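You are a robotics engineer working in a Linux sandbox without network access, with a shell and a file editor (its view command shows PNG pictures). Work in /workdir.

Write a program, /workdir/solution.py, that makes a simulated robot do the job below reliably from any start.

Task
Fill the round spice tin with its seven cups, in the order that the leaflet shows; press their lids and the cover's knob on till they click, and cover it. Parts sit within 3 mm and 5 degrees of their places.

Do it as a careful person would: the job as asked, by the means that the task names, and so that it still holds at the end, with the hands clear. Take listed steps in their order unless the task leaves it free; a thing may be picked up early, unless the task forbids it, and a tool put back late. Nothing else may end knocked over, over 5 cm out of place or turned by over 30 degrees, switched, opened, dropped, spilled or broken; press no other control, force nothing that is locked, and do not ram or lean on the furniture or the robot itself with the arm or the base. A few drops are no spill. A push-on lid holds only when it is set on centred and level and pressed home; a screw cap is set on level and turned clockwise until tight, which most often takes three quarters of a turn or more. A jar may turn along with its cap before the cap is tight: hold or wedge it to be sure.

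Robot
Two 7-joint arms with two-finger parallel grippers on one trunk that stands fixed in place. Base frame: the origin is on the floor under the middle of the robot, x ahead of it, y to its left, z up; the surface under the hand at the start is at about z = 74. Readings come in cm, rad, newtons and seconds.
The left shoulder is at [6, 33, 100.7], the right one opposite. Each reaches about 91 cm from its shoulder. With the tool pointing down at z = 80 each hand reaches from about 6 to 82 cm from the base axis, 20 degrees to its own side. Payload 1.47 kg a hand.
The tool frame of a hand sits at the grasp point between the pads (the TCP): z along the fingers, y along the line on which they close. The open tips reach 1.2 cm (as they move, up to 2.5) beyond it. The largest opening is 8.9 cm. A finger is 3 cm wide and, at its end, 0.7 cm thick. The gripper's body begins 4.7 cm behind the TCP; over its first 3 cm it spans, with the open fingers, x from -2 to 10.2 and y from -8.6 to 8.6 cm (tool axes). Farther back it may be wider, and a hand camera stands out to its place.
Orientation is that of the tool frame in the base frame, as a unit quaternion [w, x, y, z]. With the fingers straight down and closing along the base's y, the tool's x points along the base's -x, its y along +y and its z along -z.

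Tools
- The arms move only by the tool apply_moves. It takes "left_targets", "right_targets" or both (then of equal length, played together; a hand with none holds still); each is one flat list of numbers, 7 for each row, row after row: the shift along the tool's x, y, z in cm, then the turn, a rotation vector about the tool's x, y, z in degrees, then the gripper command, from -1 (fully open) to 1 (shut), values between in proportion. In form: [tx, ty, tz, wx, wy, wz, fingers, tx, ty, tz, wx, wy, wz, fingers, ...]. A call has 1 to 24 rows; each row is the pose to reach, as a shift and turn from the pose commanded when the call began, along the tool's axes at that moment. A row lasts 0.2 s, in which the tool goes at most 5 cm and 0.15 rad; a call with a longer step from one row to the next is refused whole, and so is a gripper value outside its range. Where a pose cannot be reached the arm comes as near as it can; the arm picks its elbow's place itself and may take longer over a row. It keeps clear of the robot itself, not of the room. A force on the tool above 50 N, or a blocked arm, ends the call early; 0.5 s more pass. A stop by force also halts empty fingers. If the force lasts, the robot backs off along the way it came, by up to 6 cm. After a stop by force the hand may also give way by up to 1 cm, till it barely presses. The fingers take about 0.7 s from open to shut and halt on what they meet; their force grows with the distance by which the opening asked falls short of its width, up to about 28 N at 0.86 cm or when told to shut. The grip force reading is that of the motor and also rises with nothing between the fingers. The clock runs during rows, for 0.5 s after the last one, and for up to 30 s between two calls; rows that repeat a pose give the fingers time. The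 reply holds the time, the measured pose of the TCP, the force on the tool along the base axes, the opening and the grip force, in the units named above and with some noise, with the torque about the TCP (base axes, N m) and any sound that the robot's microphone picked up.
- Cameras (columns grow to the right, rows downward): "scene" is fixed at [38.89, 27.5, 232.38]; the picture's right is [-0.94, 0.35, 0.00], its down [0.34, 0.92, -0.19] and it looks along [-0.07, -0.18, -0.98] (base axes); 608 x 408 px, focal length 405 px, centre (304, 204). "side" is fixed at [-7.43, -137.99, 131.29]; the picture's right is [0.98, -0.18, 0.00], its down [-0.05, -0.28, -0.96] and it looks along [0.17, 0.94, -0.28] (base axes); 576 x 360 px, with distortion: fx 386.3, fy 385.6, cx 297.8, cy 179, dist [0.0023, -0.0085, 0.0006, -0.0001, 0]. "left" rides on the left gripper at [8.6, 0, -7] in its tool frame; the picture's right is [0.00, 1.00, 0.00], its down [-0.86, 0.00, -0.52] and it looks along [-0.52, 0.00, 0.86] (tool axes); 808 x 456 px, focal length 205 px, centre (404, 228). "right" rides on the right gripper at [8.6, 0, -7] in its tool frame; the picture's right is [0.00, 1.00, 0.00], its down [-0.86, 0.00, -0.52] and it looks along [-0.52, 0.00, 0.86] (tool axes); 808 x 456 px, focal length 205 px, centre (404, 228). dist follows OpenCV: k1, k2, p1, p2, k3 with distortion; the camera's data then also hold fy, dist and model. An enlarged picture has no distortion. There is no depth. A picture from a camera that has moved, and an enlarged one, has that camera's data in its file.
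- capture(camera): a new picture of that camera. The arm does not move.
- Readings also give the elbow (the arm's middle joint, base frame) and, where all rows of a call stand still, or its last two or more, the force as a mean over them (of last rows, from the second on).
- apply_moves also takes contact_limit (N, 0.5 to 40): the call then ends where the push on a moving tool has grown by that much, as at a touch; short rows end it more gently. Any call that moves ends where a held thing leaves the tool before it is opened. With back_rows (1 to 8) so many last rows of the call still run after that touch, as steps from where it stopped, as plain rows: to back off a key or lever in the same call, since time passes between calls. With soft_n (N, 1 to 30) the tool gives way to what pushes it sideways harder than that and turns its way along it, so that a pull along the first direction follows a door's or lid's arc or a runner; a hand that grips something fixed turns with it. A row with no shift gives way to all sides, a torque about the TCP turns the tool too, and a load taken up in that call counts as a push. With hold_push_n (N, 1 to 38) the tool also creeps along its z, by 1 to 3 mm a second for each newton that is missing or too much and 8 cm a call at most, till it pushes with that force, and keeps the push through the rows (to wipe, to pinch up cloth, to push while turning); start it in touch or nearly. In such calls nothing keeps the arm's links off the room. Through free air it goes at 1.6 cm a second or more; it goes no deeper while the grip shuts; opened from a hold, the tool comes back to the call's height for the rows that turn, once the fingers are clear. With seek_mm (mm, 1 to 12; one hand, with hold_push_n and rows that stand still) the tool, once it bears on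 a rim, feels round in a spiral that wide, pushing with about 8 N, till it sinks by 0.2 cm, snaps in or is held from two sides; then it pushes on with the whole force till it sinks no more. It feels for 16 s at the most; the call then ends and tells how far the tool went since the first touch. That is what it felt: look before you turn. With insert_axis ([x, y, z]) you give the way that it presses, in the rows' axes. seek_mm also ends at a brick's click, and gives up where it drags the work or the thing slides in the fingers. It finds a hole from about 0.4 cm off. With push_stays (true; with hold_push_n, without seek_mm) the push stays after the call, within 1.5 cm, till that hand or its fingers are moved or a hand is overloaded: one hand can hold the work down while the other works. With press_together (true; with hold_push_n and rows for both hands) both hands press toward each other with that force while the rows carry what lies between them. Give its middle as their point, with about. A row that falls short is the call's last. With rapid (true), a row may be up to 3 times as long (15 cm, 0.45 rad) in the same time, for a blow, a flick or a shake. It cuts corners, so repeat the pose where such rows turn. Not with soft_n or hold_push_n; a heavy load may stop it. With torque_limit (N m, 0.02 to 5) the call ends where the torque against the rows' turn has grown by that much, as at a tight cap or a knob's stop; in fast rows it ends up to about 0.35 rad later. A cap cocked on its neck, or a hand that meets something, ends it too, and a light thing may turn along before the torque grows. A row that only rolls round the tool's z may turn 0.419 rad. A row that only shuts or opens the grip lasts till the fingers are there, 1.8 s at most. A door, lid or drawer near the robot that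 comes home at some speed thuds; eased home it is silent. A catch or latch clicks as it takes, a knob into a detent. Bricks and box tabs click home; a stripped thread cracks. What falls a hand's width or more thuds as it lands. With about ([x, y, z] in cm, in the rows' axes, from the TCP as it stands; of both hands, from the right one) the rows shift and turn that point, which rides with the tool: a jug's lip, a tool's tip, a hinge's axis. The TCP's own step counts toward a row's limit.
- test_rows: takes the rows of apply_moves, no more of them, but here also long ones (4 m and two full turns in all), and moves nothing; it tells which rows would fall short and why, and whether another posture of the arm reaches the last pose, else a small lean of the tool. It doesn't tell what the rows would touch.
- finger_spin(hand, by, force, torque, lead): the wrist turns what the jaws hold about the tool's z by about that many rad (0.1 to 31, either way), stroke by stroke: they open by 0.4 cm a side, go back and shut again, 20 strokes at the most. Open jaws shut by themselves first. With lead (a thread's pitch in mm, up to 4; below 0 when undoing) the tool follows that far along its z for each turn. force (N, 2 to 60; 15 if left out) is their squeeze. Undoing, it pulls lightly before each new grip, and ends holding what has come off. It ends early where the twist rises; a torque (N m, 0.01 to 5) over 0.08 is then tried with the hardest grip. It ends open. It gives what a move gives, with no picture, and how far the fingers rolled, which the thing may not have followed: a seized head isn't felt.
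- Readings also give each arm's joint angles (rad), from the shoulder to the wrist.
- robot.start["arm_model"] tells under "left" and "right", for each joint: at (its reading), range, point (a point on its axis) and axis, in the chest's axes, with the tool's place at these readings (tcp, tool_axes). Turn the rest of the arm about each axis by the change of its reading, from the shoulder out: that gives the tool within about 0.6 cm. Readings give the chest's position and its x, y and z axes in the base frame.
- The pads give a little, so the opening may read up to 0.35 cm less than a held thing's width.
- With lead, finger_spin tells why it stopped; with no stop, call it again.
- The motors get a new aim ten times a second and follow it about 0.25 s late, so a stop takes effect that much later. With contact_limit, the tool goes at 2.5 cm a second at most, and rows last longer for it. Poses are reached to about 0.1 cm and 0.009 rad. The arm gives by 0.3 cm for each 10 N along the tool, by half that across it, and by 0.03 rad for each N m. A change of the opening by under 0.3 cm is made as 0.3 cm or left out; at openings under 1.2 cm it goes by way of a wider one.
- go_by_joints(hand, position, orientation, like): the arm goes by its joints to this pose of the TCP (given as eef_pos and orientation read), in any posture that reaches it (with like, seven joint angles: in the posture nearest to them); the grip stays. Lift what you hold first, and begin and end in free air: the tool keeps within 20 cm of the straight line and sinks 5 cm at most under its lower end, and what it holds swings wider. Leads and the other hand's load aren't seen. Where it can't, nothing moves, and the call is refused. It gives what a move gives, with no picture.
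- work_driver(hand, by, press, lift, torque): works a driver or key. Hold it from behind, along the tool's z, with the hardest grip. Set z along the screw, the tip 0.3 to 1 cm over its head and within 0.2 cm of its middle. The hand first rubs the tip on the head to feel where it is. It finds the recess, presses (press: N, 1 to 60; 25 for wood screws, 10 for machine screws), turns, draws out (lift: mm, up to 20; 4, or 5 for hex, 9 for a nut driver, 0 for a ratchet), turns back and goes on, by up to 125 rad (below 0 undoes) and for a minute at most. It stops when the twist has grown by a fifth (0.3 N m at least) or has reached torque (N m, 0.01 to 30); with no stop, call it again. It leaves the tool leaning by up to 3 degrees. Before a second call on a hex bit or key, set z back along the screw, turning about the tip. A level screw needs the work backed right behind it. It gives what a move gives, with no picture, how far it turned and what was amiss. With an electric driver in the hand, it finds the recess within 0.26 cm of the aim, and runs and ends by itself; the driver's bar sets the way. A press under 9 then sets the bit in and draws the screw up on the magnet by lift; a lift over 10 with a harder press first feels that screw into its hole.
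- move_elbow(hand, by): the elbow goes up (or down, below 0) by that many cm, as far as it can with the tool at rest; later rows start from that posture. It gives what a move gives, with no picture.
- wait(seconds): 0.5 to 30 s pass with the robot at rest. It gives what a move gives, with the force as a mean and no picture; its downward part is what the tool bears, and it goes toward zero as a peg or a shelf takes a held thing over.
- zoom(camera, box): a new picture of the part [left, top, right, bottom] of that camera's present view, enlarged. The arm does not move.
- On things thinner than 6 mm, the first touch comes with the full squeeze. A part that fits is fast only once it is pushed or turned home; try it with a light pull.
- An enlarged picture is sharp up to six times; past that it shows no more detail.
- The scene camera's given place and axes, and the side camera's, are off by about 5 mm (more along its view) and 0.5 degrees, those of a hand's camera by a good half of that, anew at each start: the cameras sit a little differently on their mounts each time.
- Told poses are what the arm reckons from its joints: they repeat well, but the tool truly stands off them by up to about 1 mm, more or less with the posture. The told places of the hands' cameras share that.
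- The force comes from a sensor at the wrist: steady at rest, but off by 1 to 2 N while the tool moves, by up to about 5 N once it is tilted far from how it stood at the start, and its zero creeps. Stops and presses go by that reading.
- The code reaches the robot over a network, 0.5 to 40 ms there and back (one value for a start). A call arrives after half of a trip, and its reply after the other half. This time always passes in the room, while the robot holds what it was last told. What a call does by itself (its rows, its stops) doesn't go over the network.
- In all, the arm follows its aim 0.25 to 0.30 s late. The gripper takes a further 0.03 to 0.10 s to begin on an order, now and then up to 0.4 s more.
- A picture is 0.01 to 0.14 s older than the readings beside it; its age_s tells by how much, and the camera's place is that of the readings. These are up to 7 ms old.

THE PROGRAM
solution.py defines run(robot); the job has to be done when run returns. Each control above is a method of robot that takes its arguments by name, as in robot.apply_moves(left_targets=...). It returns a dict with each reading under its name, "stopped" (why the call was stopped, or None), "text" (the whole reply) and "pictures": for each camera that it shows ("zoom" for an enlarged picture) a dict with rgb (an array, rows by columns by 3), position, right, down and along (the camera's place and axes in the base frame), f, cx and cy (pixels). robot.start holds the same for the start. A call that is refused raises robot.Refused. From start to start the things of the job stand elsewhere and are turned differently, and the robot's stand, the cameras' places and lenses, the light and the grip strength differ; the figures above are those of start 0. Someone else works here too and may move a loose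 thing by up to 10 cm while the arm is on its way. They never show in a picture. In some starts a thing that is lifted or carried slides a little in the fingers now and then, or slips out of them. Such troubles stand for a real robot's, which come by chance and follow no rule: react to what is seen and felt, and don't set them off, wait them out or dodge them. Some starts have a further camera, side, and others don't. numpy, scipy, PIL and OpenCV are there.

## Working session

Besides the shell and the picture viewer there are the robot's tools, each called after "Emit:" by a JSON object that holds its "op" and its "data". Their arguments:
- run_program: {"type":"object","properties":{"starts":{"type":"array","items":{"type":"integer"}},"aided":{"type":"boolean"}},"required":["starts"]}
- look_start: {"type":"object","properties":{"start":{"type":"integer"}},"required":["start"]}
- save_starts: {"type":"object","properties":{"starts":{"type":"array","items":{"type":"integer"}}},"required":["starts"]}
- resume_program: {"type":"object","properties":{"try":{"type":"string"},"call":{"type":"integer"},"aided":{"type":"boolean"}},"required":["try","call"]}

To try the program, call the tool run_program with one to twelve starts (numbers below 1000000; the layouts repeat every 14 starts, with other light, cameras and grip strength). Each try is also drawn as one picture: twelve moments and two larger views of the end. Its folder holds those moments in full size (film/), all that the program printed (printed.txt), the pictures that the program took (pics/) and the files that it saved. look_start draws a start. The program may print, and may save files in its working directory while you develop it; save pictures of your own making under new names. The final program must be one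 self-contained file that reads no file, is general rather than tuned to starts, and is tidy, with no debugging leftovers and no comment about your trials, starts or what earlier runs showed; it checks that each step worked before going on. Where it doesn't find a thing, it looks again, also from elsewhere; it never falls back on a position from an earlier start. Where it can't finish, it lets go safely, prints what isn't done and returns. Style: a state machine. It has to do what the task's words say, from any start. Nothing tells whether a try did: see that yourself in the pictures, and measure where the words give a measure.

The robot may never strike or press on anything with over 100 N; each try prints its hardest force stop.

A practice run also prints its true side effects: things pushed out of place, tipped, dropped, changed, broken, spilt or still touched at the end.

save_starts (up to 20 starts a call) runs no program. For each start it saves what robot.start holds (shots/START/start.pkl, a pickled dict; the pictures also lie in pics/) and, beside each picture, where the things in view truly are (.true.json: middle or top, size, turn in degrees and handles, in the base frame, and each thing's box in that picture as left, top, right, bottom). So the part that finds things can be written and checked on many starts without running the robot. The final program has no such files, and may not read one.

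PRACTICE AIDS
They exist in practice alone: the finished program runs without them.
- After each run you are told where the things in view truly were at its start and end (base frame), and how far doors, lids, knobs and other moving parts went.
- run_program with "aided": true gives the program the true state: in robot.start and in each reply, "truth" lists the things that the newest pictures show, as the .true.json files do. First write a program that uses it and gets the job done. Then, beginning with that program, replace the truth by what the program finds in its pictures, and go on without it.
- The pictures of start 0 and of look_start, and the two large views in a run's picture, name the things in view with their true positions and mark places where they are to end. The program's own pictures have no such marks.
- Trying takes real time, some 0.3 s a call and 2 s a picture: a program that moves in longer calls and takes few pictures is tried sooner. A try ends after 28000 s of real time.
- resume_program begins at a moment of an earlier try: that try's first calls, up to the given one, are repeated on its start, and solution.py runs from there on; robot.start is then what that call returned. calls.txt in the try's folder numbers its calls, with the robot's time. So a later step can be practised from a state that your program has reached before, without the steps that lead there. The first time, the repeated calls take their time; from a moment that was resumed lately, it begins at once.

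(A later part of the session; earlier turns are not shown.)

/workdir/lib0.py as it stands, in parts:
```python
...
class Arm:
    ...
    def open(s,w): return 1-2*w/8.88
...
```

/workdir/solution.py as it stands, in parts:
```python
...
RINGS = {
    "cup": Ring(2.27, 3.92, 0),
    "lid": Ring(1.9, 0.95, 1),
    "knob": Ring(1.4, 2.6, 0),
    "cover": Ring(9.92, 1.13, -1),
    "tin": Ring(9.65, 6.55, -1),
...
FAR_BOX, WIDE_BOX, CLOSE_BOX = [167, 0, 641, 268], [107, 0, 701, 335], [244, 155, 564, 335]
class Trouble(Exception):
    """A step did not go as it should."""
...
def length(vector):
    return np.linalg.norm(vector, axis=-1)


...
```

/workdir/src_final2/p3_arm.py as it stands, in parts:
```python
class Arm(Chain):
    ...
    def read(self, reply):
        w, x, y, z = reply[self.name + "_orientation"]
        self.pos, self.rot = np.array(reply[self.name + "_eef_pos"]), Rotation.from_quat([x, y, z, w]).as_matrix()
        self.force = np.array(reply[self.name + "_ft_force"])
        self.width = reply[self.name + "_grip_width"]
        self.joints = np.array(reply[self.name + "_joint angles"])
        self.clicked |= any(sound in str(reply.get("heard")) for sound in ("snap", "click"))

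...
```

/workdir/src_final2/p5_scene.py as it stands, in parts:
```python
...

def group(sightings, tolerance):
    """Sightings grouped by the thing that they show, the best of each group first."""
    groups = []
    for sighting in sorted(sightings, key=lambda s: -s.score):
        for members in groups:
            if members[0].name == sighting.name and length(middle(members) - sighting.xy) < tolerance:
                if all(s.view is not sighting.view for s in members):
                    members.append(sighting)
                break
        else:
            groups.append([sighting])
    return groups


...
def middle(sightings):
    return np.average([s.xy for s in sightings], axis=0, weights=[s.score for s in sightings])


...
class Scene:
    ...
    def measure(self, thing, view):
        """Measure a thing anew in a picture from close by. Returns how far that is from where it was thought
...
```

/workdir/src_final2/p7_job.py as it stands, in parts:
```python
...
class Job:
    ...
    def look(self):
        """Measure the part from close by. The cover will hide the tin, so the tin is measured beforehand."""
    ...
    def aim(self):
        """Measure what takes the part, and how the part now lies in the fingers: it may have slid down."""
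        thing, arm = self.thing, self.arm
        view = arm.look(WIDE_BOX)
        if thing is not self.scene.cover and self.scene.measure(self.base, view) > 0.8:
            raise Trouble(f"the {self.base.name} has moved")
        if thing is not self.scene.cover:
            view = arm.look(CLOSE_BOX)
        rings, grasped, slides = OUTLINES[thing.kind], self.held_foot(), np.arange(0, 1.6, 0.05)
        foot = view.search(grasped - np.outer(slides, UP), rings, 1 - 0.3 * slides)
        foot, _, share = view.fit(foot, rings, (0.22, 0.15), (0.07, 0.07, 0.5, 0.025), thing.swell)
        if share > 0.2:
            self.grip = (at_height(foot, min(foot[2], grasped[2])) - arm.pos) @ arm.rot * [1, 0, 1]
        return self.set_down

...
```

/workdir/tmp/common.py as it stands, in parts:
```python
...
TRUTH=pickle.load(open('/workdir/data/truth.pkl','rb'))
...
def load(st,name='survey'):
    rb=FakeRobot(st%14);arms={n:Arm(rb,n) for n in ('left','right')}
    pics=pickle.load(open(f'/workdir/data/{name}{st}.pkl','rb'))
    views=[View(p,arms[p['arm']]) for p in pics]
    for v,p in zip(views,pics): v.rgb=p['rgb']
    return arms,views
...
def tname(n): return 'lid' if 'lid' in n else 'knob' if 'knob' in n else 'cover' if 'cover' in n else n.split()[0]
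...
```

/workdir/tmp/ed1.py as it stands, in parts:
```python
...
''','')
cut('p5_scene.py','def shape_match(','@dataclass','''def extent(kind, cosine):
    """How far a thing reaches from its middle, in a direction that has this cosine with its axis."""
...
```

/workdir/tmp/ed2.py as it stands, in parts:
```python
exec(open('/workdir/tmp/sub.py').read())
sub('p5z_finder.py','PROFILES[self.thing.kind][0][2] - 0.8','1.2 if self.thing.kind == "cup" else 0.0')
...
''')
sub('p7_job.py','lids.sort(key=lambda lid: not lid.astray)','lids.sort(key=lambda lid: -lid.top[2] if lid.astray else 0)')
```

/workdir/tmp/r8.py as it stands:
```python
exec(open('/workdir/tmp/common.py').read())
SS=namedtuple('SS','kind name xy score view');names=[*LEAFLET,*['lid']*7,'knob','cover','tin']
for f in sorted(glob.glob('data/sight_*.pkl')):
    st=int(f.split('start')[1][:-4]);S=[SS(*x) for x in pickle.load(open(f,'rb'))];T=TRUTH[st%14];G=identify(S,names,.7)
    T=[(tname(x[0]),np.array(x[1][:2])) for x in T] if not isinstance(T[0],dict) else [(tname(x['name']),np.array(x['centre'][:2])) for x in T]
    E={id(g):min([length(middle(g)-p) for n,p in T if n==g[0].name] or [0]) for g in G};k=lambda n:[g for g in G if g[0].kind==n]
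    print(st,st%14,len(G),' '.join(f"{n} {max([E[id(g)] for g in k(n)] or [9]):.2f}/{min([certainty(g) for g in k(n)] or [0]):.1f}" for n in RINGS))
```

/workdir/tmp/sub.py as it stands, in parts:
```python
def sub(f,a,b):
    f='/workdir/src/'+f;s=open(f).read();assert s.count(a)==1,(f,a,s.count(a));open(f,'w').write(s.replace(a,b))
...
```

```bash
cd /workdir; cat src/p4_view.py; cat tmp/common.py | head -40; python3 tmp/r8.py
```

```text
# ---------------------------------------------------------------------------------------------
# Pictures

SPOKES = 72


def circle(centre, radius, count):
    """Points on level circles round a centre (x, y, z); the last two axes are (angle, xyz)."""
    spokes = at_height(unit(np.arange(count) * 360 / count), 0.0)
    return np.asarray(centre)[..., None, :] + np.asarray(radius)[..., None, None] * spokes


def level_grid(low, high, cell, z):
    x, y = np.meshgrid(np.arange(low[0], high[0], cell), np.arange(low[1], high[1], cell), indexing="ij")
    return at_height(np.stack([x, y], -1), z)


def likeness(tints, name):
    """How like the named tint these are: 0 to 1."""
    tint = np.array(TINTS[name])
    spread = np.r_[0.5, [0.055 + 0.12 * length(tint[1:])] * 2]
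    return np.exp(-0.5 * (((tints - tint) / spread) ** 2).sum(-1) ** 2 / 2)


class Sighting(namedtuple("Sighting", "kind name pixel score view")):
    """A thing on the table as one picture shows it."""

    @property
    def xy(self):
        return self.view.cast(self.pixel, TABLE + RINGS[self.kind].height)[:2]


class View:
    """A hand camera's picture. Its place takes in what is known of the error of the camera's mount."""

    def __init__(self, picture, arm):
        self.arm = arm
        self.told_place = np.array(picture["position"])
        self.told_axes = Rotation.from_matrix(np.c_[picture["right"], picture["down"], picture["along"]]).as_matrix()
        self.focal, self.centre = picture["f"], np.array([picture["cx"], picture["cy"]]) - 0.5
        self.colour = np.log(cv2.GaussianBlur(np.float32(picture["rgb"]), (0, 0), 0.7) + 8)
        self.size = np.array(self.colour.shape[1::-1])
        red, green, blue = cv2.split(self.colour)
        chroma = cv2.GaussianBlur(cv2.merge([red - green, blue - green]), (0, 0), 1.3)
        self.tints = np.dstack([self.colour.mean(2), chroma])
        self.fingers = np.zeros(self.size[::-1], np.uint8)
        for side in (1, -1):
            corners = self.project(arm.pos + finger_points(arm.width) * [1, side, 1] @ arm.rot.T)
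            cv2.fillConvexPoly(self.fingers, cv2.convexHull(np.int32(corners)), 255)

    def frame(self):
        """The camera's place, axes and focal length."""
        shift, turn, scale = np.split(self.arm.mount_error, [3, 6])
        axes = self.told_axes @ cv2.Rodrigues(turn)[0]
        return self.told_place + self.told_axes @ shift, axes, self.focal * (1 + scale[0])

    def project(self, points):
        place, axes, focal = self.frame()
        local = (points - place) @ axes
        return self.centre + focal * local[..., :2] / np.maximum(local[..., 2:], 0.01)

    def cast(self, pixels, z):
        """Where the rays of these pixels meet the level z."""
        place, axes, focal = self.frame()
        rays = at_height((pixels - self.centre) / focal, 1.0) @ axes.T
        return place + rays * ((z - place[2]) / np.minimum(rays[..., 2], -0.01))[..., None]

    def shows(self, points, margin=3):
        pixels = self.project(points)
        return ((pixels > margin) & (pixels < self.size - margin)).all(-1)

    def slant(self, point):
        """How far from straight down the camera looks at a point, as a slope."""
        return length((point - self.told_place)[:2]) / (self.told_place - point)[2]

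    def sample(self, points, image):
        """The image's values at a two-dimensional array of points."""
        pixels = np.clip(self.project(points), -10, 2000).astype(np.float32)
        return cv2.remap(image, pixels, None, cv2.INTER_LINEAR, borderMode=cv2.BORDER_REPLICATE)

    def tint(self, centre, radii):
        """The tints, against the table's, on circles round a point: (radius, angle, tint)."""
        return self.sample(circle(centre, np.array(radii), 36), self.tints) - self.arm.table_tint

    def round_spots(self, ring, low, high):
        """The points between two corners round which the picture's edges run in a circle like this ring."""
        cell = 0.15 if ring.radius < 5 else 0.3
        z = TABLE + ring.height
        corners = self.cast(self.size * [[0, 0], [0, 1], [1, 0], [1, 1]], z)[:, :2]
        low = np.maximum(low, corners.min(0)) - ring.radius
        high = np.minimum(high, corners.max(0)) + ring.radius
        if (high - low).min() < 2 * ring.radius:
            return []
        grid = level_grid(low, high, cell, z)
        colour = self.sample(grid, self.colour)
        dx, dy = (cv2.Sobel(colour, cv2.CV_32F, *order, scale=1 / 8) for order in ((0, 1), (1, 0)))
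        xx, yy, xy = (cv2.GaussianBlur(t.mean(2), (0, 0), 0.8) for t in (dx * dx, dy * dy, dx * dy))
        weight = np.float32(self.shows(grid)) / (xx + yy + 0.035 ** 2)
        span = np.arange(-int(ring.radius / cell) - 3, int(ring.radius / cell) + 4)
        spokes = span[:, None] + 1j * span
        band = np.exp(-0.5 * ((abs(spokes) - ring.radius / cell) / 0.8) ** 2)
        kernel = band / band.sum() * np.exp(2j * np.angle(spokes))
        roundness = (cv2.filter2D((xx - yy) * weight, -1, np.float32(kernel.real))
                     + cv2.filter2D(2 * xy * weight, -1, np.float32(kernel.imag)))
        return grid[(roundness > 0.35) & (roundness == cv2.dilate(roundness, np.ones((9, 9))))]

    def edge_directions(self):
        """The picture's edges, as the cosine and sine of twice their direction."""
        dx, dy = (cv2.Sobel(self.colour, cv2.CV_32F, *order, scale=1 / 8) for order in ((1, 0), (0, 1)))
        xx, yy, xy = (t.mean(2) for t in (dx * dx, dy * dy, dx * dy))
        return cv2.merge([yy - xx, -2 * xy]) / (xx + yy + 0.05 ** 2)[..., None]

    def clear(self, points):
        """Whether each of an array of points is in the picture and not behind a finger."""
        return self.shows(points) & (self.sample(points, self.fingers) == 0)

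    def bared(self, foot, ring, rings):
        """For each spoke of one of a thing's rings, whether no higher ring hides it."""
        pixels = self.project(circle(foot + ring.height * UP, ring.radius, SPOKES))
        return np.all([(length((self.cast(pixels, foot[2] + height) - foot)[:, :2]) > radius) | (height <= ring.height)
                       for radius, height, _ in rings], 0)

    def edge(self, foot, ring, band, rings):
        """The pixels of the strongest edge within a band round one of a thing's rings, spoke by spoke."""
        centre = foot + ring.height * UP
        step = length(centre - self.told_place) / self.focal / 3
        points = circle(centre, ring.radius + np.arange(-band, band, step), SPOKES)
        slope = gaussian_filter1d(self.sample(points, self.colour), 2.5, axis=0, order=1, mode="nearest")
        strength = ring.contrast * slope.mean(2) if ring.contrast else length(slope) / 1.7
        best = strength.argmax(0), np.arange(SPOKES)
        good = (best[0] > 1) & (best[0] < len(points) - 2) & (strength[best] > 0.008)
        return self.project(points[best][good & self.clear(points).all(0) & self.bared(foot, ring, rings)])

    def outline(self, feet, rings, reach=0.2):
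        """For each of some places close together, how well a thing's rings there would follow the picture's edges."""
        feet, score = np.atleast_2d(feet), 0.0
        for ring in rings:
            points = circle(feet[:, None] + ring.height * UP, ring.radius + np.array([-reach, 0, reach]), SPOKES)
            colours = self.sample(points.reshape(-1, SPOKES, 3), self.colour)
            inner, on, outer = colours.reshape(points.shape).swapaxes(0, 1)
            if ring.contrast:
                across = np.maximum(0, 1.7 * ring.contrast * (outer - inner).mean(-1))
            else:
                across = np.maximum(length(outer - on), length(on - inner))
            along = length(on - np.roll(on, 2, 1))
            seen = self.clear(points[:, 1]) & self.bared(feet.mean(0), ring, rings)
            score += (across / (across + along + 0.15) * seen).mean(1)
        return score

    def search(self, feet, rings, likelihoods=1.0):
        """Of many places, the one where a thing's outline best suits the picture."""
        feet = feet.reshape(-1, 3)
        return feet[(likelihoods * self.outline(feet, rings, 0.1)).argmax()]

    def fit(self, foot, rings, bands, spread=(2, 2, 0.001, 0.15), swell=0.0):
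        """Refine where a thing is from the edges of its outline. Its swell is by what share it looks too large;
        the spread tells how far x, y, z and swell may be off. Returns foot, swell and the share of a ring found."""
        eye, start = self.frame()[0], np.r_[foot, swell]
        guess, share = start, 0.0
        for band in bands:
            sized = [ring._replace(radius=ring.radius * (1 + guess[3])) for ring in rings]
            edges = [self.edge(guess[:3], ring, band, sized) for ring in sized]
            if sum(map(len, edges)) < 12:
                return start[:3], swell, 0.0
            slopes = (self.cast(np.vstack(edges), eye[2] - 1) - eye)[:, :2]
            radii, heights, _ = np.repeat(rings, [len(edge) for edge in edges], 0).T

            def gaps(values):
                points = eye[:2] + slopes * (eye[2] - values[2] - heights)[:, None]
                return length(points - values[:2]) - radii * (1 + values[3])

            guess = least_squares(lambda v: np.r_[0.4 * np.arcsinh(gaps(v) * 6 / band), (v - start) / spread],
                                  guess, xtol=1e-6).x
            share = (abs(gaps(guess)) < 0.1).sum() / SPOKES
        return guess[:3], guess[3], share

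    def appraise(self, kind, centre):
        """What a round spot shows, if it is of this kind, and how much it looks the part: 0 to 1."""
        if kind == "cup":
            inside, outside = self.tint(centre, [0.5, 1.0, 1.4, 1.8]), self.tint(centre, [2.8, 3.0])
            scores = {name: likeness(inside, name).mean() - likeness(outside, name).mean() for name in SPICES}
            return max(scores.items(), key=lambda item: item[1])
        if kind == "lid":
            window, ring, outside = (likeness(self.tint(centre, r), "white") for r in ([1.5], [2.15], [3.4]))
            return kind, ring.mean() - 0.35 * window.mean() - 0.7 * outside.mean()
        if kind == "knob":
            inside, outside = self.tint(centre, [0.2, 0.6, 1.0]), self.tint(centre, [2.0])
            return kind, likeness(inside, "black").mean() * min(1, 1.6 * likeness(outside, "table").mean())
        inside = self.tint(centre, np.linspace(2, 8, 25))
        steel = ((inside[..., 0] > -0.1) & (abs(inside[..., 1] - 0.07) < 0.15)).mean()
        plain = np.exp(-(np.abs(np.diff(inside[..., 0], axis=0)).mean() / 0.03) ** 2)
        return kind, steel * plain if kind == "cover" else min(1, 2 * steel) * (1 - plain)

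    def sightings(self, kinds, low=WORK_AREA[0], high=WORK_AREA[1]):
        """The things of these kinds that the picture shows on the table."""
        found = []
        for kind in kinds:
            ring = RINGS[kind]
            for spot in self.round_spots(ring, low, high):
                if self.appraise(kind, spot)[1] > 0.2:
                    foot, swell, share = self.fit(at_height(spot, TABLE), [ring], (0.45, 0.2))
                    centre = foot + ring.height * UP
                    name, score = self.appraise(kind, centre)
                    score *= min(1, share / 0.55) * np.exp(-(swell * ring.radius / 0.3) ** 2)
                    if score > 0.25:
                        found.append(Sighting(kind, name, self.project(centre), score, self))
        return found
import pickle,glob,time,sys,os
import numpy as np
np.set_printoptions(precision=2,suppress=True,linewidth=190)
for f in sorted(glob.glob('/workdir/src/p*.py')): exec(compile(open(f).read(),f,'exec'))
TRUTH=pickle.load(open('/workdir/data/truth.pkl','rb'))
class FakeRobot:
    def __init__(s,st): s.start=pickle.load(open(f'/workdir/shots/{st}/start.pkl','rb'))
def load(st,name='survey'):
    rb=FakeRobot(st%14);arms={n:Arm(rb,n) for n in ('left','right')}
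    pics=pickle.load(open(f'/workdir/data/{name}{st}.pkl','rb'))
    views=[View(p,arms[p['arm']]) for p in pics]
    for v,p in zip(views,pics): v.rgb=p['rgb']
    return arms,views
def tabletint(arms,views):
    G=level_grid([32,-40],[80,40],.5,TABLE)
    for a in arms.values():
        a.table_tint=np.median(np.vstack([v.sample(G,v.tints)[v.shows(G)] for v in views if v.arm is a]),0)
def tname(n): return 'lid' if 'lid' in n else 'knob' if 'knob' in n else 'cover' if 'cover' in n else n.split()[0]
def loadscene(st):
    arms,views=load(st);tabletint(arms,views[:10])
    for n,e in pickle.load(open(f'data/cal{st}.pkl','rb')).items(): arms[n].mount_error=np.r_[e,0][:7]
    things=[Thing(k,n,at_height(xy,TABLE)) for k,n,xy in pickle.load(open(f'data/things{st}.pkl','rb'))]
    return arms,views,Scene(things,views[:10])
def drawscene(sc):
    H=(sc.room<=0).sum(0);im=cv2.applyColorMap(np.uint8(H*23),cv2.COLORMAP_JET);im[H==0]=60;im[(H==0)&(sc.bare==0)]=110
    im=cv2.resize(im,None,fx=2,fy=2,interpolation=0)
    for t in sc.things:
        p=(t.xy-WORK_AREA[0])/sc.CELL*2;cv2.circle(im,(int(p[1]),int(p[0])),int(BODIES[t.kind][0][0]/sc.CELL*2),(255,255,255),1)
    return im[::-1,::-1].copy()
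class FA:
    pass
def runpics(d):
    d=glob.glob(f'/workdir/runs/{d}')[0];P=sum((pickle.load(open(f,'rb')) for f in sorted(glob.glob(d+'/pics*.pkl'))),[])
    last={p['arm']:p for p in P}
    for p in P: p['tint'],p['mount']=last[p['arm']]['tint'],last[p['arm']]['mount']
    return P
def mkview(p):
    a=FA();a.pos=p['pos'];a.rot=p['rot'];a.width=p.get('width') or gw(p);a.mount_error=np.r_[p['mount'],0][:7];a.table_tint=p['tint'];q=dict(p,rgb=cv2.imdecode(p['rgb'],1));v=View(q,a);v.rgb=q['rgb'];return v
def mkscene(p):
    T=[Thing(k,n,f.copy(),None,b is not None,fa,yaw=y) for k,n,f,b,fa,y in p['things']]
504 0 17 cup 0.12/2.5 lid 0.11/2.9 knob 0.07/3.0 cover 0.21/2.7 tin 0.00/2.9
505 1 17 cup 0.30/2.4 lid 0.21/2.8 knob 0.27/2.9 cover 0.21/2.8 tin 0.00/2.9
506 2 17 cup 0.13/2.2 lid 0.10/2.9 knob 0.16/2.9 cover 0.19/2.9 tin 0.00/2.9
507 3 17 cup 0.13/2.3 lid 0.15/2.9 knob 0.15/3.0 cover 0.26/2.6 tin 0.00/2.9
508 4 17 cup 0.14/2.3 lid 0.20/2.9 knob 0.02/3.0 cover 0.46/2.7 tin 0.00/2.9
509 5 17 cup 0.07/2.4 lid 0.14/2.5 knob 0.17/2.8 cover 0.16/2.8 tin 0.00/2.9
510 6 17 cup 0.22/2.3 lid 0.15/2.5 knob 0.22/2.9 cover 0.83/2.3 tin 0.00/2.9
511 7 17 cup 0.12/2.3 lid 0.10/2.9 knob 0.16/3.0 cover 0.17/2.7 tin 0.00/2.9
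512 8 17 cup 0.21/2.4 lid 0.12/2.9 knob 0.25/3.0 cover 0.20/2.7 tin 0.00/3.0
513 9 17 cup 0.15/2.3 lid 0.10/2.9 knob 0.06/3.0 cover 0.04/2.7 tin 0.00/2.9
514 10 17 cup 0.14/2.3 lid 0.11/2.5 knob 0.11/2.9 cover 0.07/2.7 tin 0.00/2.9
515 11 17 cup 0.17/2.4 lid 0.28/3.0 knob 0.21/3.0 cover 0.33/2.8 tin 0.00/2.8
516 12 17 cup 0.22/2.5 lid 0.15/2.9 knob 0.17/2.9 cover 0.21/2.8 tin 0.00/2.8
517 13 17 cup 0.16/2.3 lid 0.13/1.6 knob 0.11/2.9 cover 0.22/2.7 tin 0.00/2.8
518 0 17 cup 0.18/2.4 lid 0.12/2.9 knob 0.19/3.0 cover 0.30/2.6 tin 0.00/2.9
519 1 17 cup 0.29/2.5 lid 0.23/2.8 knob 0.22/2.9 cover 0.20/2.6 tin 0.00/2.9
520 2 17 cup 0.14/2.3 lid 0.18/3.0 knob 0.13/3.0 cover 0.29/2.8 tin 0.00/2.9
521 3 17 cup 0.23/2.4 lid 0.08/3.0 knob 0.19/3.0 cover 0.19/2.8 tin 0.00/2.9
522 4 17 cup 0.13/2.1 lid 0.09/2.8 knob 0.07/2.9 cover 0.19/2.7 tin 0.00/2.8
523 5 17 cup 0.14/2.4 lid 0.18/2.3 knob 0.15/2.8 cover 0.10/2.9 tin 0.00/2.9
524 6 17 cup 0.17/2.6 lid 0.22/2.6 knob 0.14/2.9 cover 0.82/1.2 tin 0.00/2.9
525 7 17 cup 0.19/2.2 lid 0.27/2.9 knob 0.21/2.9 cover 0.42/2.7 tin 0.00/3.0
526 8 17 cup 0.14/2.5 lid 0.09/2.9 knob 0.13/3.0 cover 0.27/2.4 tin 0.00/3.0
527 9 17 cup 0.17/2.3 lid 0.31/2.8 knob 0.02/2.9 cover 0.20/2.7 tin 0.00/2.8
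```

```bash
cd /workdir; cat src/p6_plan.py src/p3_arm.py
```

```text
# ---------------------------------------------------------------------------------------------
# Planning: which arm takes a thing, at what attitude, and along which way

LEANS = np.array([-32, -25, -18, -12, -6, 0, 6, 12, 18, 25, 32, 40, 48, 55])
ROLLS = np.arange(-140, 141, 7)
FOLDED = 2.6    # the elbow's angle beyond which the wrist comes close to the trunk
DETOURS = ((7, 0), (0, 8), (14, 3), (7, 12), (22, 12))    # how far to draw in toward the shoulder, and to rise
MEETING = np.array([65.0, 0.0, 100.0])    # where one hand passes a lid to the other

# The arm, its two poses, how it holds the thing, and the spot of the table if the thing only goes there.
Transfer = namedtuple("Transfer", "arm pick place hold spot")


def finger_tip(opening):
    """How far the finger tips reach beyond the TCP; they swing on links."""
    return np.sqrt(5.5 ** 2 - (opening / 2 - 0.89) ** 2) - 3.0


def finger_points(opening):
    """Points on one finger, in the tool's frame."""
    half, tip = opening / 2, finger_tip(opening)
    pad = [(x, half + y, tip - z) for x in (-1.5, -0.75, 0, 0.75, 1.5) for y in (0, 0.7) for z in np.arange(0, 4, 0.65)]
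    rib = [(x, half + 1.3, tip - z) for x in (-0.75, 0, 0.75) for z in np.arange(0.8, 4, 0.65)]
    return np.array(pad + rib)


def gripper_balls(opening):
    """The gripper as balls in the tool's frame: rows of (x, y, z, radius)."""
    half, tip = opening / 2, finger_tip(opening)
    knuckle = [(0, half + y, tip - z, r) for y, z, r in ((1.0, 4.8, 1.5), (2.1, 6.3, 1.9), (3.2, 7.8, 2.1))]
    body = [(0, 3, -7.2, 2.7), (-1, 2, -10.5, 4.2)]
    half_hand = np.vstack([np.pad(finger_points(opening), ((0, 0), (0, 1))), knuckle, body])
    camera_and_wrist = [(8.6, 0, -7, 2.1), (5.5, 0, -7, 1.8), (0, 0, -16, 5.5), (0, 0, -23, 6)]
    return np.vstack([half_hand, half_hand * [1, -1, 1, 1], camera_and_wrist])


def load_balls(thing, grip, lean):
    """The underside of a held thing as balls in the tool's frame; grip is where its foot is in that frame."""
    points = circle(np.zeros(3), thing.body[0][0] * np.array([0.6, 1]), 24).reshape(-1, 3)
    return np.c_[grip + points @ attitude(0, lean), np.zeros(len(points))]


def grasp_poses(hold, foot, yaw, lean):
    """The poses in which the gripper holds a thing whose foot is at this point."""
    yaw, lean = np.broadcast_arrays(np.atleast_1d(yaw), lean)
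    slope = np.maximum(np.sin(np.radians(abs(lean))), 1e-6)
    height = np.clip(hold.floor + 1.5 * slope, hold.low, hold.high)
    along_tip = np.sign(lean) * np.minimum(0, (height - hold.floor) / slope - 1.5)
    rot = attitude(yaw, lean)
    pos = foot + height[:, None] * UP - along_tip[:, None] * rot[..., 0] - finger_tip(hold.width) * rot[..., 2]
    return np.c_[pos, yaw, lean]


def fallen_holds(thing):
    """The holds on a fallen thing: each with the foot that it is reckoned from, the hand's yaw, and its merit.
    A lid that lies steeply can also be pinched at its upper edge."""
    (radius, low, high), axis = PROFILES[thing.kind][0], thing.axis
    height = extent(thing.kind, -axis[2]) + (high - low) / 4 * axis[2] ** 2
    for yaw, room, depth in product(bearing(axis) + np.arange(0, 360, 15), (2.0, 0.8), (0.8, 0.2)):
        skew, tips = abs(axis[:2] @ unit(yaw + 90)), max(height - depth, 0.3)
        hold = Hold(2 * radius * np.sqrt(abs(1 - skew ** 2)) + (high - low) * skew, room, 0.3, tips, tips + 0.2)
        yield hold, thing.foot, yaw, 0.8 * room + 2 * depth - 6 * min(skew, 1.6 - skew)
    if thing.kind == "lid" and abs(axis[2]) < 0.85:
        under_edge = thing.foot - at_height(radius * axis[2] * axis, 0.0)
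        for yaw, depth in product(bearing(axis) + [-90, 90], (1.2, 0.5)):
            tips = thing.body[0][1] - depth
            yield Hold(high - low, 1.2, 0.3, tips, tips), under_edge, yaw, depth - 2 - 3 * abs(axis[2])


def righting_turn(thing, yaw):
    """The change of lean with which a hand at this yaw stands a fallen thing up."""
    return np.degrees(np.arctan2(thing.axis[:2] @ unit(yaw), thing.axis[2]))


def meeting_pose(arm, lean, point):
    """The pose in which a hand faces the other, with this point of the tool's frame at the place of meeting."""
    yaw = -90 * arm.side
    return np.r_[MEETING - attitude(yaw, lean) @ point, yaw, lean]


def lean_pairs(turn):
    """The indices of the leans, for pick and place, that differ by about this turn."""
    return np.argwhere(abs(LEANS - LEANS[:, None] - turn) <= max(0.2 * abs(turn), 3.5))


def raised(poses, foot):
    """The poses straight above these, at the height at which things are carried."""
    return poses + np.r_[0, 0, CARRY_HEIGHT - foot[2], 0, 0]


def lookout(poses, foot):
    """The raised poses, shifted so that the camera sees past the fingers to what is below."""
    poses = raised(poses, foot)
    poses[..., :2] -= (2 + 0.11 * poses[..., 4:]) * unit(poses[..., 3])
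    return poses


class Planner:
    def __init__(self, arms):
        self.arms, self.scene = arms, None

    def other(self, arm):
        return next(other for other in self.arms if other is not arm)

    def clearance(self, arm, poses, joints, balls, ignore=()):
        """For each pose, the gap between the arm and the nearest obstacle or the resting arm."""
        points = poses[:, None, :3] + balls[:, :3] @ attitude(poses[:, 3], poses[:, 4]).transpose(0, 2, 1)
        _, _, places, axes = arm.forward(joints)
        points = np.concatenate([points, places[:, [5]] + np.array([[-5], [5]]) * axes[:, [5]]], 1)
        radii = np.r_[balls[:, 3], 4.5, 4.5]
        gap = (length(points[..., :2] - self.other(arm).rest_pose[:2]) - radii).min(1) - 13
        return np.minimum(gap, self.scene.clearance(points, radii, ignore)) if self.scene else gap

    def stances(self, arm, thing, foot, hold, yaw=None):
        """For each lean, the best pose in which an arm holds a thing at a place, and its merit (-inf for none)."""
        rolls = ROLLS if yaw is None else [wrap(yaw - arm.heading(foot))]
        lean, roll = (grid.ravel() for grid in np.meshgrid(LEANS, rolls, indexing="ij"))
        poses = grasp_poses(hold, foot, arm.heading(foot) + roll, lean)
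        merit = np.full(len(poses), -np.inf)
        tried = np.flatnonzero((arm.reach(poses) < 92) & (abs(roll * lean) < np.where(lean < 0, 4200, 2800)))
        balls, ignore = gripper_balls(hold.width + hold.room), [thing, *self.scene.carried_by(thing)]
        for stage, least in ((poses, 0.15), (lookout(poses, foot), 0.6), (raised(poses, foot), 0.6)):
            if len(tried):
                joints, reached = arm.solve(stage[tried])
                gap = self.clearance(arm, stage[tried], joints, balls, ignore)
                if stage is poses:
                    merit[tried] = 2 * np.sqrt(np.clip(gap, 0, 1.5)) - 0.002 * abs(roll[tried])
                merit[tried] -= np.maximum([0.9, 0.5] - joints[:, [3, 5]], 0) @ [0.5, 0.8]
                merit[tried] -= 2 * np.maximum(joints[:, 3] - FOLDED, 0)
                good = reached & (gap > least)
                merit[tried[~good]], tried = -np.inf, tried[good]
        best = merit.reshape(len(LEANS), -1).argmax(1) + len(rolls) * np.arange(len(LEANS))
        return poses[best], merit[best] - 0.015 * abs(LEANS) - 0.2 * (LEANS < 0)

    def press_stance(self, thing):
        """The arm and the pose for pressing on a thing's top with shut fingers."""
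        options = [(arm, *self.stances(arm, thing, thing.top, HOLDS["top"])) for arm in self.arms]
        arm, poses, merit = max(options, key=lambda option: (option[2] - 0.03 * abs(LEANS)).max())
        if not np.isfinite(merit).any():
            raise Trouble(f"no clear way to press the {thing.name}")
        return arm, poses[(merit - 0.03 * abs(LEANS)).argmax()]

    def upright_ways(self, thing, arms):
        """The ways to take a thing that stands: each a hold, the arms' stances, and no turn."""
        for hold in (HOLDS[thing.kind], HOLDS[thing.kind]._replace(room=LEAST_ROOM)):
            yield hold, {arm: self.stances(arm, thing, thing.foot, hold) for arm in arms}, 0

    def fallen_ways(self, thing, arms):
        """The ways to take a fallen thing, the best first. The turn stands it up, or does part of that; with none,
        it only goes where there is more room. The tin's wall must not come between the fingers."""
        tin, wall, ways = self.scene.tin, RINGS["tin"], []
        limits = [0] if thing.on_its_back else [0, 70, 100]
        for hold, foot, yaw, merit in fallen_holds(thing):
            fingers = foot[:2] + np.outer([-0.5, 0.5], unit(yaw + 90)) * (hold.width + hold.room)
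            if np.prod(length(fingers - tin.xy) - wall.radius) < 0 and foot[2] + hold.low < TABLE + wall.height:
                continue
            picks = {arm: self.stances(arm, thing, foot, hold, yaw) for arm in arms}
            for turn in {np.clip(righting_turn(thing, yaw), -most, most) for most in limits}:
                ease = max(merits[lean_pairs(turn)[:, 0]].max() for _, merits in picks.values())
                if np.isfinite(ease):
                    uprightness = -thing.axis @ attitude(yaw, -turn)[:, 2]
                    ways.append((merit + ease + 4 * uprightness, hold, picks, turn))
        return [way[1:] for way in sorted(ways, key=lambda way: -way[0])]

    def transfer(self, thing, goal, arms):
        """How one of these arms takes a thing to its goal. If none can do that in one go, or if the thing does
        not stand on the table, how to take it to a free spot of the table."""
        tight = HOLDS[thing.kind]._replace(room=LEAST_ROOM)
        places = {arm: self.stances(arm, thing, goal, tight) for arm in self.arms}
        for hold, picks, turn in self.fallen_ways(thing, arms) if thing.fallen else self.upright_ways(thing, arms):
            pair = None if thing.base or thing.astray else self.best_pair(thing, hold, goal, picks, places, turn)
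            if pair:
                return Transfer(*pair, hold, None)
            for spot in self.spots(thing, hold, picks, places, turn)[:12]:
                stops = {arm: self.stances(arm, thing, spot, hold) for arm in self.arms}
                pair = self.best_pair(thing, hold, spot, picks, stops, turn)
                if pair:
                    return Transfer(*pair, hold, spot)
        raise Trouble(f"no clear way to move the {thing.name}")

    def best_pair(self, thing, hold, goal, picks, places, turn):
        """The best pick and place by one arm whose leans differ by about this turn."""
        options = [(picks[arm][1][i] + places[arm][1][j] - 0.06 * abs(LEANS[j] - LEANS[i] - turn),
                    arm, picks[arm][0][i], places[arm][0][j]) for arm in picks for i, j in lean_pairs(turn)]
        for merit, arm, pick, place in sorted(options, key=lambda option: -option[0]):
            ends = raised(pick, thing.foot), lookout(place, goal)
            grip = (thing.foot - pick[:3]) @ attitude(*pick[3:])
            if np.isfinite(merit) and self.route(arm, *ends, hold.width, thing, grip) is not None:
                return arm, pick, place
        return None

    def spots(self, thing, hold, picks, places, turn):
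        """Free spots of the table for a thing, the best first, given the stances in which each arm can bring
        it and take it on."""
        spots = level_grid([30, -40], [84, 60], 2.5, TABLE).reshape(-1, 3)
        room = np.minimum(self.scene.bare[self.scene.cells(spots)] - 2,
                          self.scene.clearance(spots[:, None] + 0.5 * UP, np.zeros(1), [thing])) - thing.body[0][0]
        spots, room = spots[room > 1.2], room[room > 1.2]
        brought, taken = np.zeros((2, len(spots)), bool)
        for arm in self.arms:
            arrivals = [LEANS[j] for i, j in lean_pairs(turn) if arm in picks and np.isfinite(picks[arm][1][i])]
            for lean, brings, takes in zip(LEANS, np.isin(LEANS, arrivals), np.isfinite(places[arm][1])):
                if brings or takes and 0 <= lean < 20:
                    poses = grasp_poses(hold, spots, arm.heading(spots) - 0.4 * arm.side * lean, lean)
                    joints, reached = arm.solve(raised(poses, spots[0]))
                    reached &= (joints[:, 3] < FOLDED) & (arm.reach(spots) > 34) & (arm.side * spots[:, 1] > -12)
                    brought, taken = brought | reached & brings, taken | reached & takes
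        stretch = np.max([arm.reach(spots) for arm in self.arms], 0)
        merit = 100 * taken + 5 * np.minimum(room, 4) - 0.5 * np.maximum(stretch, 55) - 0.1 * length(spots - thing.foot)
        if thing.fallen:
            merit += 2 * np.minimum(length(spots - self.scene.tin.foot), 26)
            brought &= (length(spots - thing.foot) > 6) | (turn != 0)
        return spots[brought][np.argsort(-merit[brought])]

    def route(self, arm, start, goal, opening, held=None, grip=None):
        """Close-set poses from a start to a goal, clear of everything, or None. A cup is kept upright."""
        ends = np.array([start, goal], float)
        balls, ignore = gripper_balls(opening), []
        if held:
            balls, ignore = np.vstack([balls, load_balls(held, grip, start[4])]), [held, *self.scene.carried_by(held)]
        ways, cramped = [[]], []
        for share in (1,) if held and held.kind in ("cup", "cover") else (1, 0.5, 0):
            for back, up in DETOURS:
                vias = ends * [1, 1, 1, 1, share] + np.c_[-back * unit(arm.heading(ends)), [[up, 0, 0]] * 2]
                ways += [vias[:1], vias[1:], vias]
            ways.append([[*arm.open_air, 0, share * start[4]]])
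        for vias in ways:
            poses = arm.sweep([ends[0], *vias, ends[1]])
            joints, reached = arm.solve(poses)
            if reached[1:].all() and (abs(np.diff(joints, axis=0)) < 0.9).all():
                gap = self.clearance(arm, poses, joints, balls, ignore)
                if gap.min() > min(1.2, gap[0], gap[-1]) - 0.1:
                    if joints[:, 3].max() < max(FOLDED, *joints[[0, -1], 3]) + 0.15:
                        return poses
                    cramped.append(poses)
        return cramped[0] if cramped else None


class Arm(Chain):
    """One arm with its gripper and camera. A pose is (x, y, z, yaw, lean)."""

    def __init__(self, robot, side):
        super().__init__(robot.start, side)
        self.robot, self.name = robot, side
        self.mount_error, self.table_tint = np.zeros_like(MOUNT_SPREAD), None
        self.clicked, self.hindrance = False, None
        self.rest_pose, self.open_air = np.array([28, 33 * self.side, 106, 0, 0]), [48, 25 * self.side, 100]
        self.read(robot.start)
        self.opening = self.width
        self.aim, self.aim_rot = self.pos, self.rot
        self.yaw, self.lean = yaw_and_lean(self.rot)

    @property
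    def pose(self):
        return np.r_[self.aim, self.yaw, self.lean]

    @property
    def resting(self):
        return length(self.pose - self.rest_pose) < 1

    @property
    def holding(self):
        return self.opening == 0 and self.width > 0.8

    def read(self, reply):
        w, x, y, z = reply[self.name + "_orientation"]
        self.pos, self.rot = np.array(reply[self.name + "_eef_pos"]), Rotation.from_quat([x, y, z, w]).as_matrix()
        self.force = np.array(reply[self.name + "_ft_force"])
        self.width = reply[self.name + "_grip_width"]
        self.joints = np.array(reply[self.name + "_joint angles"])
        self.clicked |= any(sound in str(reply.get("heard")) for sound in ("snap", "click"))

    def settle(self, reply, strict=False):
        """Take in a reply, and return whether the move ran to its end. If not, the robot's aim is the pose that
        it got to. An arm that has met the room, or lost what it held, does not go on."""
        self.read(reply)
        if not reply["stopped"] and "out of reach" not in reply["text"]:
            return True
        self.aim, self.aim_rot = self.pos, self.rot
        self.hindrance = f"the {self.name} arm was " + (reply["stopped"] or "out of reach").split(";")[0]
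        if strict or any(words in self.hindrance for words in ("on something outside", "left the tool")):
            self.yaw, self.lean = yaw_and_lean(self.rot)
            raise Trouble(self.hindrance)
        return False

    def go(self, pose):
        """Go to a pose by the joints."""
        pos, (yaw, lean) = np.array(pose[:3], float), pose[3:]
        x, y, z, w = Rotation.from_matrix(attitude(yaw, lean)).as_quat()
        reply = self.robot.go_by_joints(hand=self.name, position=pos.tolist(), orientation=[w, x, y, z],
                                        like=self.solve(pose)[0][0].tolist())
        self.aim, self.aim_rot, self.yaw, self.lean = pos, attitude(yaw, lean), yaw, lean
        self.settle(reply, strict=True)

    def follow(self, poses):
        """Travel through free air along close-set poses."""
        joints, _ = self.solve(poses)
        joints[0] = self.joints
        for stop in self.stages(poses, joints):
            self.go(poses[stop])

    def move(self, pos=None, opening=None, step=2.0, rest=0, **options):
        """Move in a straight line with the attitude kept. Returns whether the move ran to its end."""
        pos = self.aim if pos is None else np.array(pos, float)
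        self.opening = self.opening if opening is None else opening
        fingers = np.clip(1 - 2 * self.opening / FULLY_OPEN, -1, 1)
        for goal in np.linspace(self.aim, pos, int(length(pos - self.aim) / step / 23) + 2)[1:]:
            rot = attitude(self.yaw, self.lean)
            turn = Rotation.from_matrix(self.aim_rot.T @ rot).as_rotvec(degrees=True)
            count = int(min(24 - rest, max(length(goal - self.aim) / step, length(turn) / 6) + 1))
            shares = np.minimum(1, np.arange(1, count + rest + 1) / count)
            rows = np.c_[np.outer(shares, np.r_[(goal - self.aim) @ self.aim_rot, turn]), np.full(len(shares), fingers)]
            reply = self.robot.apply_moves(**{self.name + "_targets": rows.ravel().tolist()}, **options)
            self.aim, self.aim_rot = goal, rot
            if not self.settle(reply):
                return False
        return True

    def nudge(self, pos):
        """Make a small, careful move, reckoned from where the tool is measured to be."""
        self.aim = self.pos
        self.move(pos, step=0.2, contact_limit=4)

    def advance(self, direction, goal, step):
        """Go along a direction until abreast of a point, or until the tool touches something twice at one place."""
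        while True:
            before, ahead = self.pos, (goal - self.aim) @ direction * direction
            if self.move(self.aim + ahead, step=step, contact_limit=3) or (self.pos - before) @ direction < 0.1:
                return

    def lower(self, z, step):
        """Feel the way down to a height. The elbow may swing outward on the way, so it is turned back in first."""
        elbow_axis = self.forward(self.joints[None])[3][0, 3]
        if 0.05 < self.side * elbow_axis[2] < TUCK - 0.06:
            self.settle(self.robot.move_elbow(hand=self.name, by=-3))
        self.advance(-UP, z * UP, step)

    def look(self, box):
        return View(self.robot.zoom(camera=self.name, box=box)["pictures"]["zoom"], self)
```

```bash
cd /workdir; cat > tmp/r9.py <<'E'
exec(open('/workdir/tmp/common.py').read())
SS=namedtuple('SS','kind name xy score view')
for f in sorted(glob.glob('data/sight_*.pkl')):
    st=int(f.split('start')[1][:-4]);S=[SS(*x) for x in pickle.load(open(f,'rb'))];T=TRUTH[st%14]
    T=[(tname(x[0]),np.array(x[1][:2])) for x in T] if not isinstance(T[0],dict) else [(tname(x['name']),np.array(x['centre'][:2])) for x in T]
    p=[p for n,p in T if n=='cover'][0]
    print(st,p,' '.join(f"v{s.view}:{(s.xy-p)}{s.score:.2f}" for s in sorted(S,key=lambda s:-s.score) if s.kind=='cover'))
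E
python3 tmp/r9.py; ls runs | tail -14; cat runs/*start524*/printed.txt | head -40
```

```text
504 [71.  25.7] v11:[-0.01  0.03]0.95 v3:[-0.08 -0.02]0.86 v4:[-0.06 -0.25]0.86 v1:[-0.22 -0.01]0.77 v2:[-0.55 -0.01]0.74 v0:[-0.37 -0.19]0.62
505 [78.6 19.2] v0:[0.01 0.15]0.99 v1:[-0.2   0.07]0.95 v4:[-0.2   0.07]0.89 v11:[-0.19  0.15]0.87 v3:[-0.26  0.16]0.82 v10:[-0.07  0.22]0.69 v7:[-0.1   0.26]0.68
506 [66.3 28.9] v11:[ 0.05 -0.06]0.98 v2:[-0.37 -0.12]0.96 v0:[-0.06 -0.13]0.96 v3:[-0.   -0.14]0.95 v1:[-0.13 -0.16]0.91 v4:[-0.1  -0.44]0.63 v6:[-0.64 -0.92]0.48
507 [64.4 30.3] v11:[ 0.09 -0.19]0.91 v0:[-0.06 -0.29]0.86 v2:[-0.18 -0.24]0.86 v3:[ 0.12 -0.16]0.86 v1:[-0.05 -0.25]0.84 v4:[-0.06 -0.52]0.52 v6:[-0.5  -1.02]0.51
508 [68.5 36.6] v0:[-0.46 -0.6 ]0.98 v11:[-0.14  0.16]0.97 v3:[ 0.04 -0.05]0.97 v2:[-0.21 -0.36]0.93 v1:[-0.08 -0.25]0.76 v4:[-0.07 -0.33]0.66
509 [67.7 39.2] v0:[-0.02  0.09]0.97 v4:[-0.09 -0.1 ]0.92 v3:[-0.1  -0.18]0.91 v1:[-0.13 -0.24]0.74 v2:[-0.26 -0.21]0.70
510 [65.7 57.1] v1:[-0.21 -1.02]0.87 v2:[-0.25 -0.82]0.79 v3:[ 0.05 -0.55]0.66
511 [68.2 33.1] v11:[0.03 0.38]0.98 v3:[-0.06  0.  ]0.88 v0:[-0.48 -0.33]0.82 v2:[-0.45 -0.27]0.82 v1:[-0.21 -0.22]0.77 v4:[-0.14 -0.35]0.59
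512 [66.  43.4] v1:[-0.13 -0.02]0.99 v0:[-0.62 -0.7 ]0.99 v3:[-0.15 -0.23]0.92 v4:[-0.01 -0.07]0.81 v11:[-0.03 -1.02]0.79 v2:[-0.27 -0.34]0.57
513 [69.5 42.6] v0:[-0.61 -0.71]0.93 v3:[-0.04 -0.14]0.93 v1:[-0.07  0.08]0.92 v11:[-0.05 -1.02]0.86 v4:[ 0.14 -0.05]0.84 v2:[-0.43 -0.31]0.75
514 [74.2 40.9] v4:[0.06 0.1 ]0.94 v1:[0.11 0.04]0.94 v11:[-0.09  0.  ]0.86 v3:[-0.08 -0.11]0.85 v0:[-0.71 -0.67]0.71 v2:[-0.43 -0.38]0.61
515 [68.4 33.4] v3:[-0.24  0.16]0.94 v11:[-0.08  0.18]0.93 v2:[-0.48  0.  ]0.89 v1:[-0.24  0.04]0.70 v0:[-0.57 -0.12]0.70 v4:[-0.43  0.02]0.44
516 [69.8 34.3] v11:[-0.06  0.15]0.96 v3:[-0.06  0.02]0.95 v2:[-0.4  -0.13]0.89 v1:[-0.11 -0.09]0.82 v0:[-0.43 -0.31]0.75 v4:[-0.15 -0.14]0.48
517 [61.  44.6] v1:[0.02 0.04]0.96 v0:[-0.28 -0.56]0.89 v3:[ 0.03 -0.1 ]0.83 v2:[ 0.02 -0.22]0.59
518 [71.  25.7] v3:[-0.16 -0.06]0.88 v4:[-0.06 -0.27]0.85 v11:[-0.12 -0.01]0.84 v1:[-0.34 -0.09]0.81 v2:[-0.61 -0.06]0.79 v0:[-0.44 -0.23]0.62
519 [78.6 19.2] v11:[0.1  0.27]0.95 v4:[-0.22 -0.03]0.83 v3:[-0.19  0.23]0.82 v1:[-0.08  0.18]0.74 v7:[0.19 0.36]0.72 v0:[-0.55 -0.01]0.65 v10:[0.12 0.26]0.54
520 [66.3 28.9] v11:[-0.05 -0.12]0.96 v2:[-0.39 -0.26]0.93 v3:[ 0.01 -0.18]0.92 v0:[-0.22 -0.29]0.91 v1:[-0.14 -0.26]0.90 v4:[-0.12 -0.4 ]0.68 v6:[-0.73 -0.95]0.38
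521 [64.4 30.3] v11:[-0.02 -0.17]0.95 v3:[ 0.03 -0.05]0.95 v2:[-0.25 -0.14]0.94 v1:[-0.06 -0.19]0.88 v0:[-0.2  -0.27]0.64 v4:[-0.15 -0.26]0.33
522 [68.5 36.6] v11:[-0.01  0.23]0.91 v1:[-0.06 -0.1 ]0.88 v4:[ 0.02 -0.06]0.88 v3:[-0.03 -0.16]0.83 v0:[-0.47 -0.45]0.81 v2:[-0.33 -0.29]0.75
523 [67.7 39.2] v4:[0.18 0.11]0.96 v1:[0.16 0.04]0.96 v0:[0.19 0.17]0.94 v3:[ 0.07 -0.12]0.90 v2:[-0.11 -0.18]0.64 v11:[-0.05  0.21]0.56
524 [65.7 57.1] v3:[ 0.19 -0.11]0.94 v2:[-0.14 -0.74]0.69 v1:[-0.07 -0.9 ]0.51
525 [68.2 33.1] v11:[-0.04 -0.1 ]0.96 v0:[-0.53 -0.6 ]0.89 v1:[-0.27 -0.37]0.87 v3:[-0.06 -0.33]0.86 v2:[-0.59 -0.34]0.82 v4:[-0.21 -0.69]0.76
526 [66.  43.4] v0:[-0.68 -0.81]0.93 v11:[ 0.02 -1.09]0.84 v1:[-0.12 -0.3 ]0.82 v3:[-0.1  -0.33]0.82 v4:[ 0.06 -0.14]0.72 v2:[-0.21 -0.4 ]0.48
527 [69.5 42.6] v1:[0.16 0.2 ]0.99 v4:[0.16 0.34]0.96 v0:[-0.46 -0.51]0.93 v11:[-0.08 -0.98]0.87 v3:[0.04 0.12]0.78 v2:[-0.14 -0.1 ]0.48
048_start12
049_start6
050_start516
050_start517
050_start518
050_start519
050_start520
050_start521
050_start522
050_start523
050_start524
050_start525
050_start526
050_start527
In carry: the left arm was stopped (left hand): the held thing left the tool.
In grasp: the left arm was stopped in row 5 (left hand): the held thing left the tool.
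In aim: the cover has moved.
In grasp: the left arm was stopped in row 5 (left hand): the held thing left the tool.
In recover: the left arm was stopped in row 2 (left hand): the held thing left the tool.
In aim: the cover has moved.
The tin is filled and covered.
```

```bash
cd /workdir; cat > tmp/e1.py <<'E'
exec(open('/workdir/tmp/sub.py').read())
sub('p5_scene.py','''def group(sightings, tolerance):
''','''def leeway(kind, tolerance):
    """How far apart two pictures may put one thing: a large one often shows only in part."""
    return max(tolerance, RINGS[kind].radius / 7)


def group(sightings, tolerance):
''')
sub('p5_scene.py','''        for members in groups:
            if members[0].name == sighting.name and length(middle(members) - sighting.xy) < tolerance:
''','''        near = leeway(sighting.kind, tolerance)
        for members in groups:
            if members[0].name == sighting.name and length(middle(members) - sighting.xy) < near:
''')
sub('p7_job.py','''        if thing is not self.scene.cover and self.scene.measure(self.base, view) > 0.8:
            raise Trouble(f"the {self.base.name} has moved")
        if thing is not self.scene.cover:
            view = arm.look(CLOSE_BOX)
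''','''        if thing is not self.scene.cover:
            if self.scene.measure(self.base, view) > leeway(self.base.kind, 0.8):
                raise Trouble(f"the {self.base.name} has moved")
            view = arm.look(CLOSE_BOX)
''')
E
python3 tmp/e1.py && python3 tmp/r8.py && cat src/p*.py > solution.py && python3 -m py_compile solution.py && awk 'length>120' solution.py; python3 -m pyflakes solution.py 2>&1 | head; diff solution.py final_v2.py
```

```text
504 0 17 cup 0.12/2.5 lid 0.11/2.9 knob 0.07/3.0 cover 0.21/2.7 tin 0.00/2.9
505 1 17 cup 0.30/2.4 lid 0.21/2.8 knob 0.27/2.9 cover 0.21/2.8 tin 0.00/2.9
506 2 17 cup 0.13/2.2 lid 0.10/2.9 knob 0.16/2.9 cover 0.27/2.9 tin 0.00/2.9
507 3 17 cup 0.13/2.3 lid 0.15/2.9 knob 0.15/3.0 cover 0.34/2.6 tin 0.00/2.9
508 4 17 cup 0.14/2.3 lid 0.20/2.9 knob 0.02/3.0 cover 0.28/2.9 tin 0.00/2.9
509 5 17 cup 0.07/2.4 lid 0.14/2.5 knob 0.17/2.8 cover 0.16/2.8 tin 0.00/2.9
510 6 17 cup 0.22/2.3 lid 0.15/2.5 knob 0.22/2.9 cover 0.83/2.3 tin 0.00/2.9
511 7 17 cup 0.12/2.3 lid 0.10/2.9 knob 0.16/3.0 cover 0.23/2.7 tin 0.00/2.9
512 8 17 cup 0.21/2.4 lid 0.12/2.9 knob 0.25/3.0 cover 0.44/2.9 tin 0.00/3.0
513 9 17 cup 0.15/2.3 lid 0.10/2.9 knob 0.06/3.0 cover 0.40/2.8 tin 0.00/2.9
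514 10 17 cup 0.14/2.3 lid 0.11/2.5 knob 0.11/2.9 cover 0.20/2.7 tin 0.00/2.9
515 11 17 cup 0.17/2.4 lid 0.28/3.0 knob 0.21/3.0 cover 0.33/2.8 tin 0.00/2.8
516 12 17 cup 0.22/2.5 lid 0.15/2.9 knob 0.17/2.9 cover 0.21/2.8 tin 0.00/2.8
517 13 17 cup 0.16/2.3 lid 0.13/1.6 knob 0.11/2.9 cover 0.22/2.7 tin 0.00/2.8
518 0 17 cup 0.18/2.4 lid 0.12/2.9 knob 0.19/3.0 cover 0.30/2.6 tin 0.00/2.9
519 1 17 cup 0.29/2.5 lid 0.23/2.8 knob 0.22/2.9 cover 0.20/2.6 tin 0.00/2.9
520 2 17 cup 0.14/2.3 lid 0.18/3.0 knob 0.13/3.0 cover 0.35/2.8 tin 0.00/2.9
521 3 17 cup 0.23/2.4 lid 0.08/3.0 knob 0.19/3.0 cover 0.19/2.8 tin 0.00/2.9
522 4 17 cup 0.13/2.1 lid 0.09/2.8 knob 0.07/2.9 cover 0.19/2.7 tin 0.00/2.8
523 5 17 cup 0.14/2.4 lid 0.18/2.3 knob 0.15/2.8 cover 0.10/2.9 tin 0.00/2.9
524 6 17 cup 0.17/2.6 lid 0.22/2.6 knob 0.14/2.9 cover 0.50/2.1 tin 0.00/2.9
525 7 17 cup 0.19/2.2 lid 0.27/2.9 knob 0.21/2.9 cover 0.49/2.7 tin 0.00/3.0
526 8 17 cup 0.14/2.5 lid 0.09/2.9 knob 0.13/3.0 cover 0.57/2.6 tin 0.00/3.0
527 9 17 cup 0.17/2.3 lid 0.31/2.8 knob 0.02/2.9 cover 0.16/2.9 tin 0.00/2.8
python3.13: No module named pyflakes
564,568d563
< def leeway(kind, tolerance):
<     """How far apart two pictures may put one thing: a large one often shows only in part."""
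<     return max(tolerance, RINGS[kind].radius / 7)
< 
< 
573d567
<         near = leeway(sighting.kind, tolerance)
575c569
<             if members[0].name == sighting.name and length(middle(members) - sighting.xy) < near:
---
>             if members[0].name == sighting.name and length(middle(members) - sighting.xy) < tolerance:
1454a1449,1450
>         if thing is not self.scene.cover and self.scene.measure(self.base, view) > 0.8:
>             raise Trouble(f"the {self.base.name} has moved")
1456,1457d1451
<             if self.scene.measure(self.base, view) > leeway(self.base.kind, 0.8):
<                 raise Trouble(f"the {self.base.name} has moved")
```

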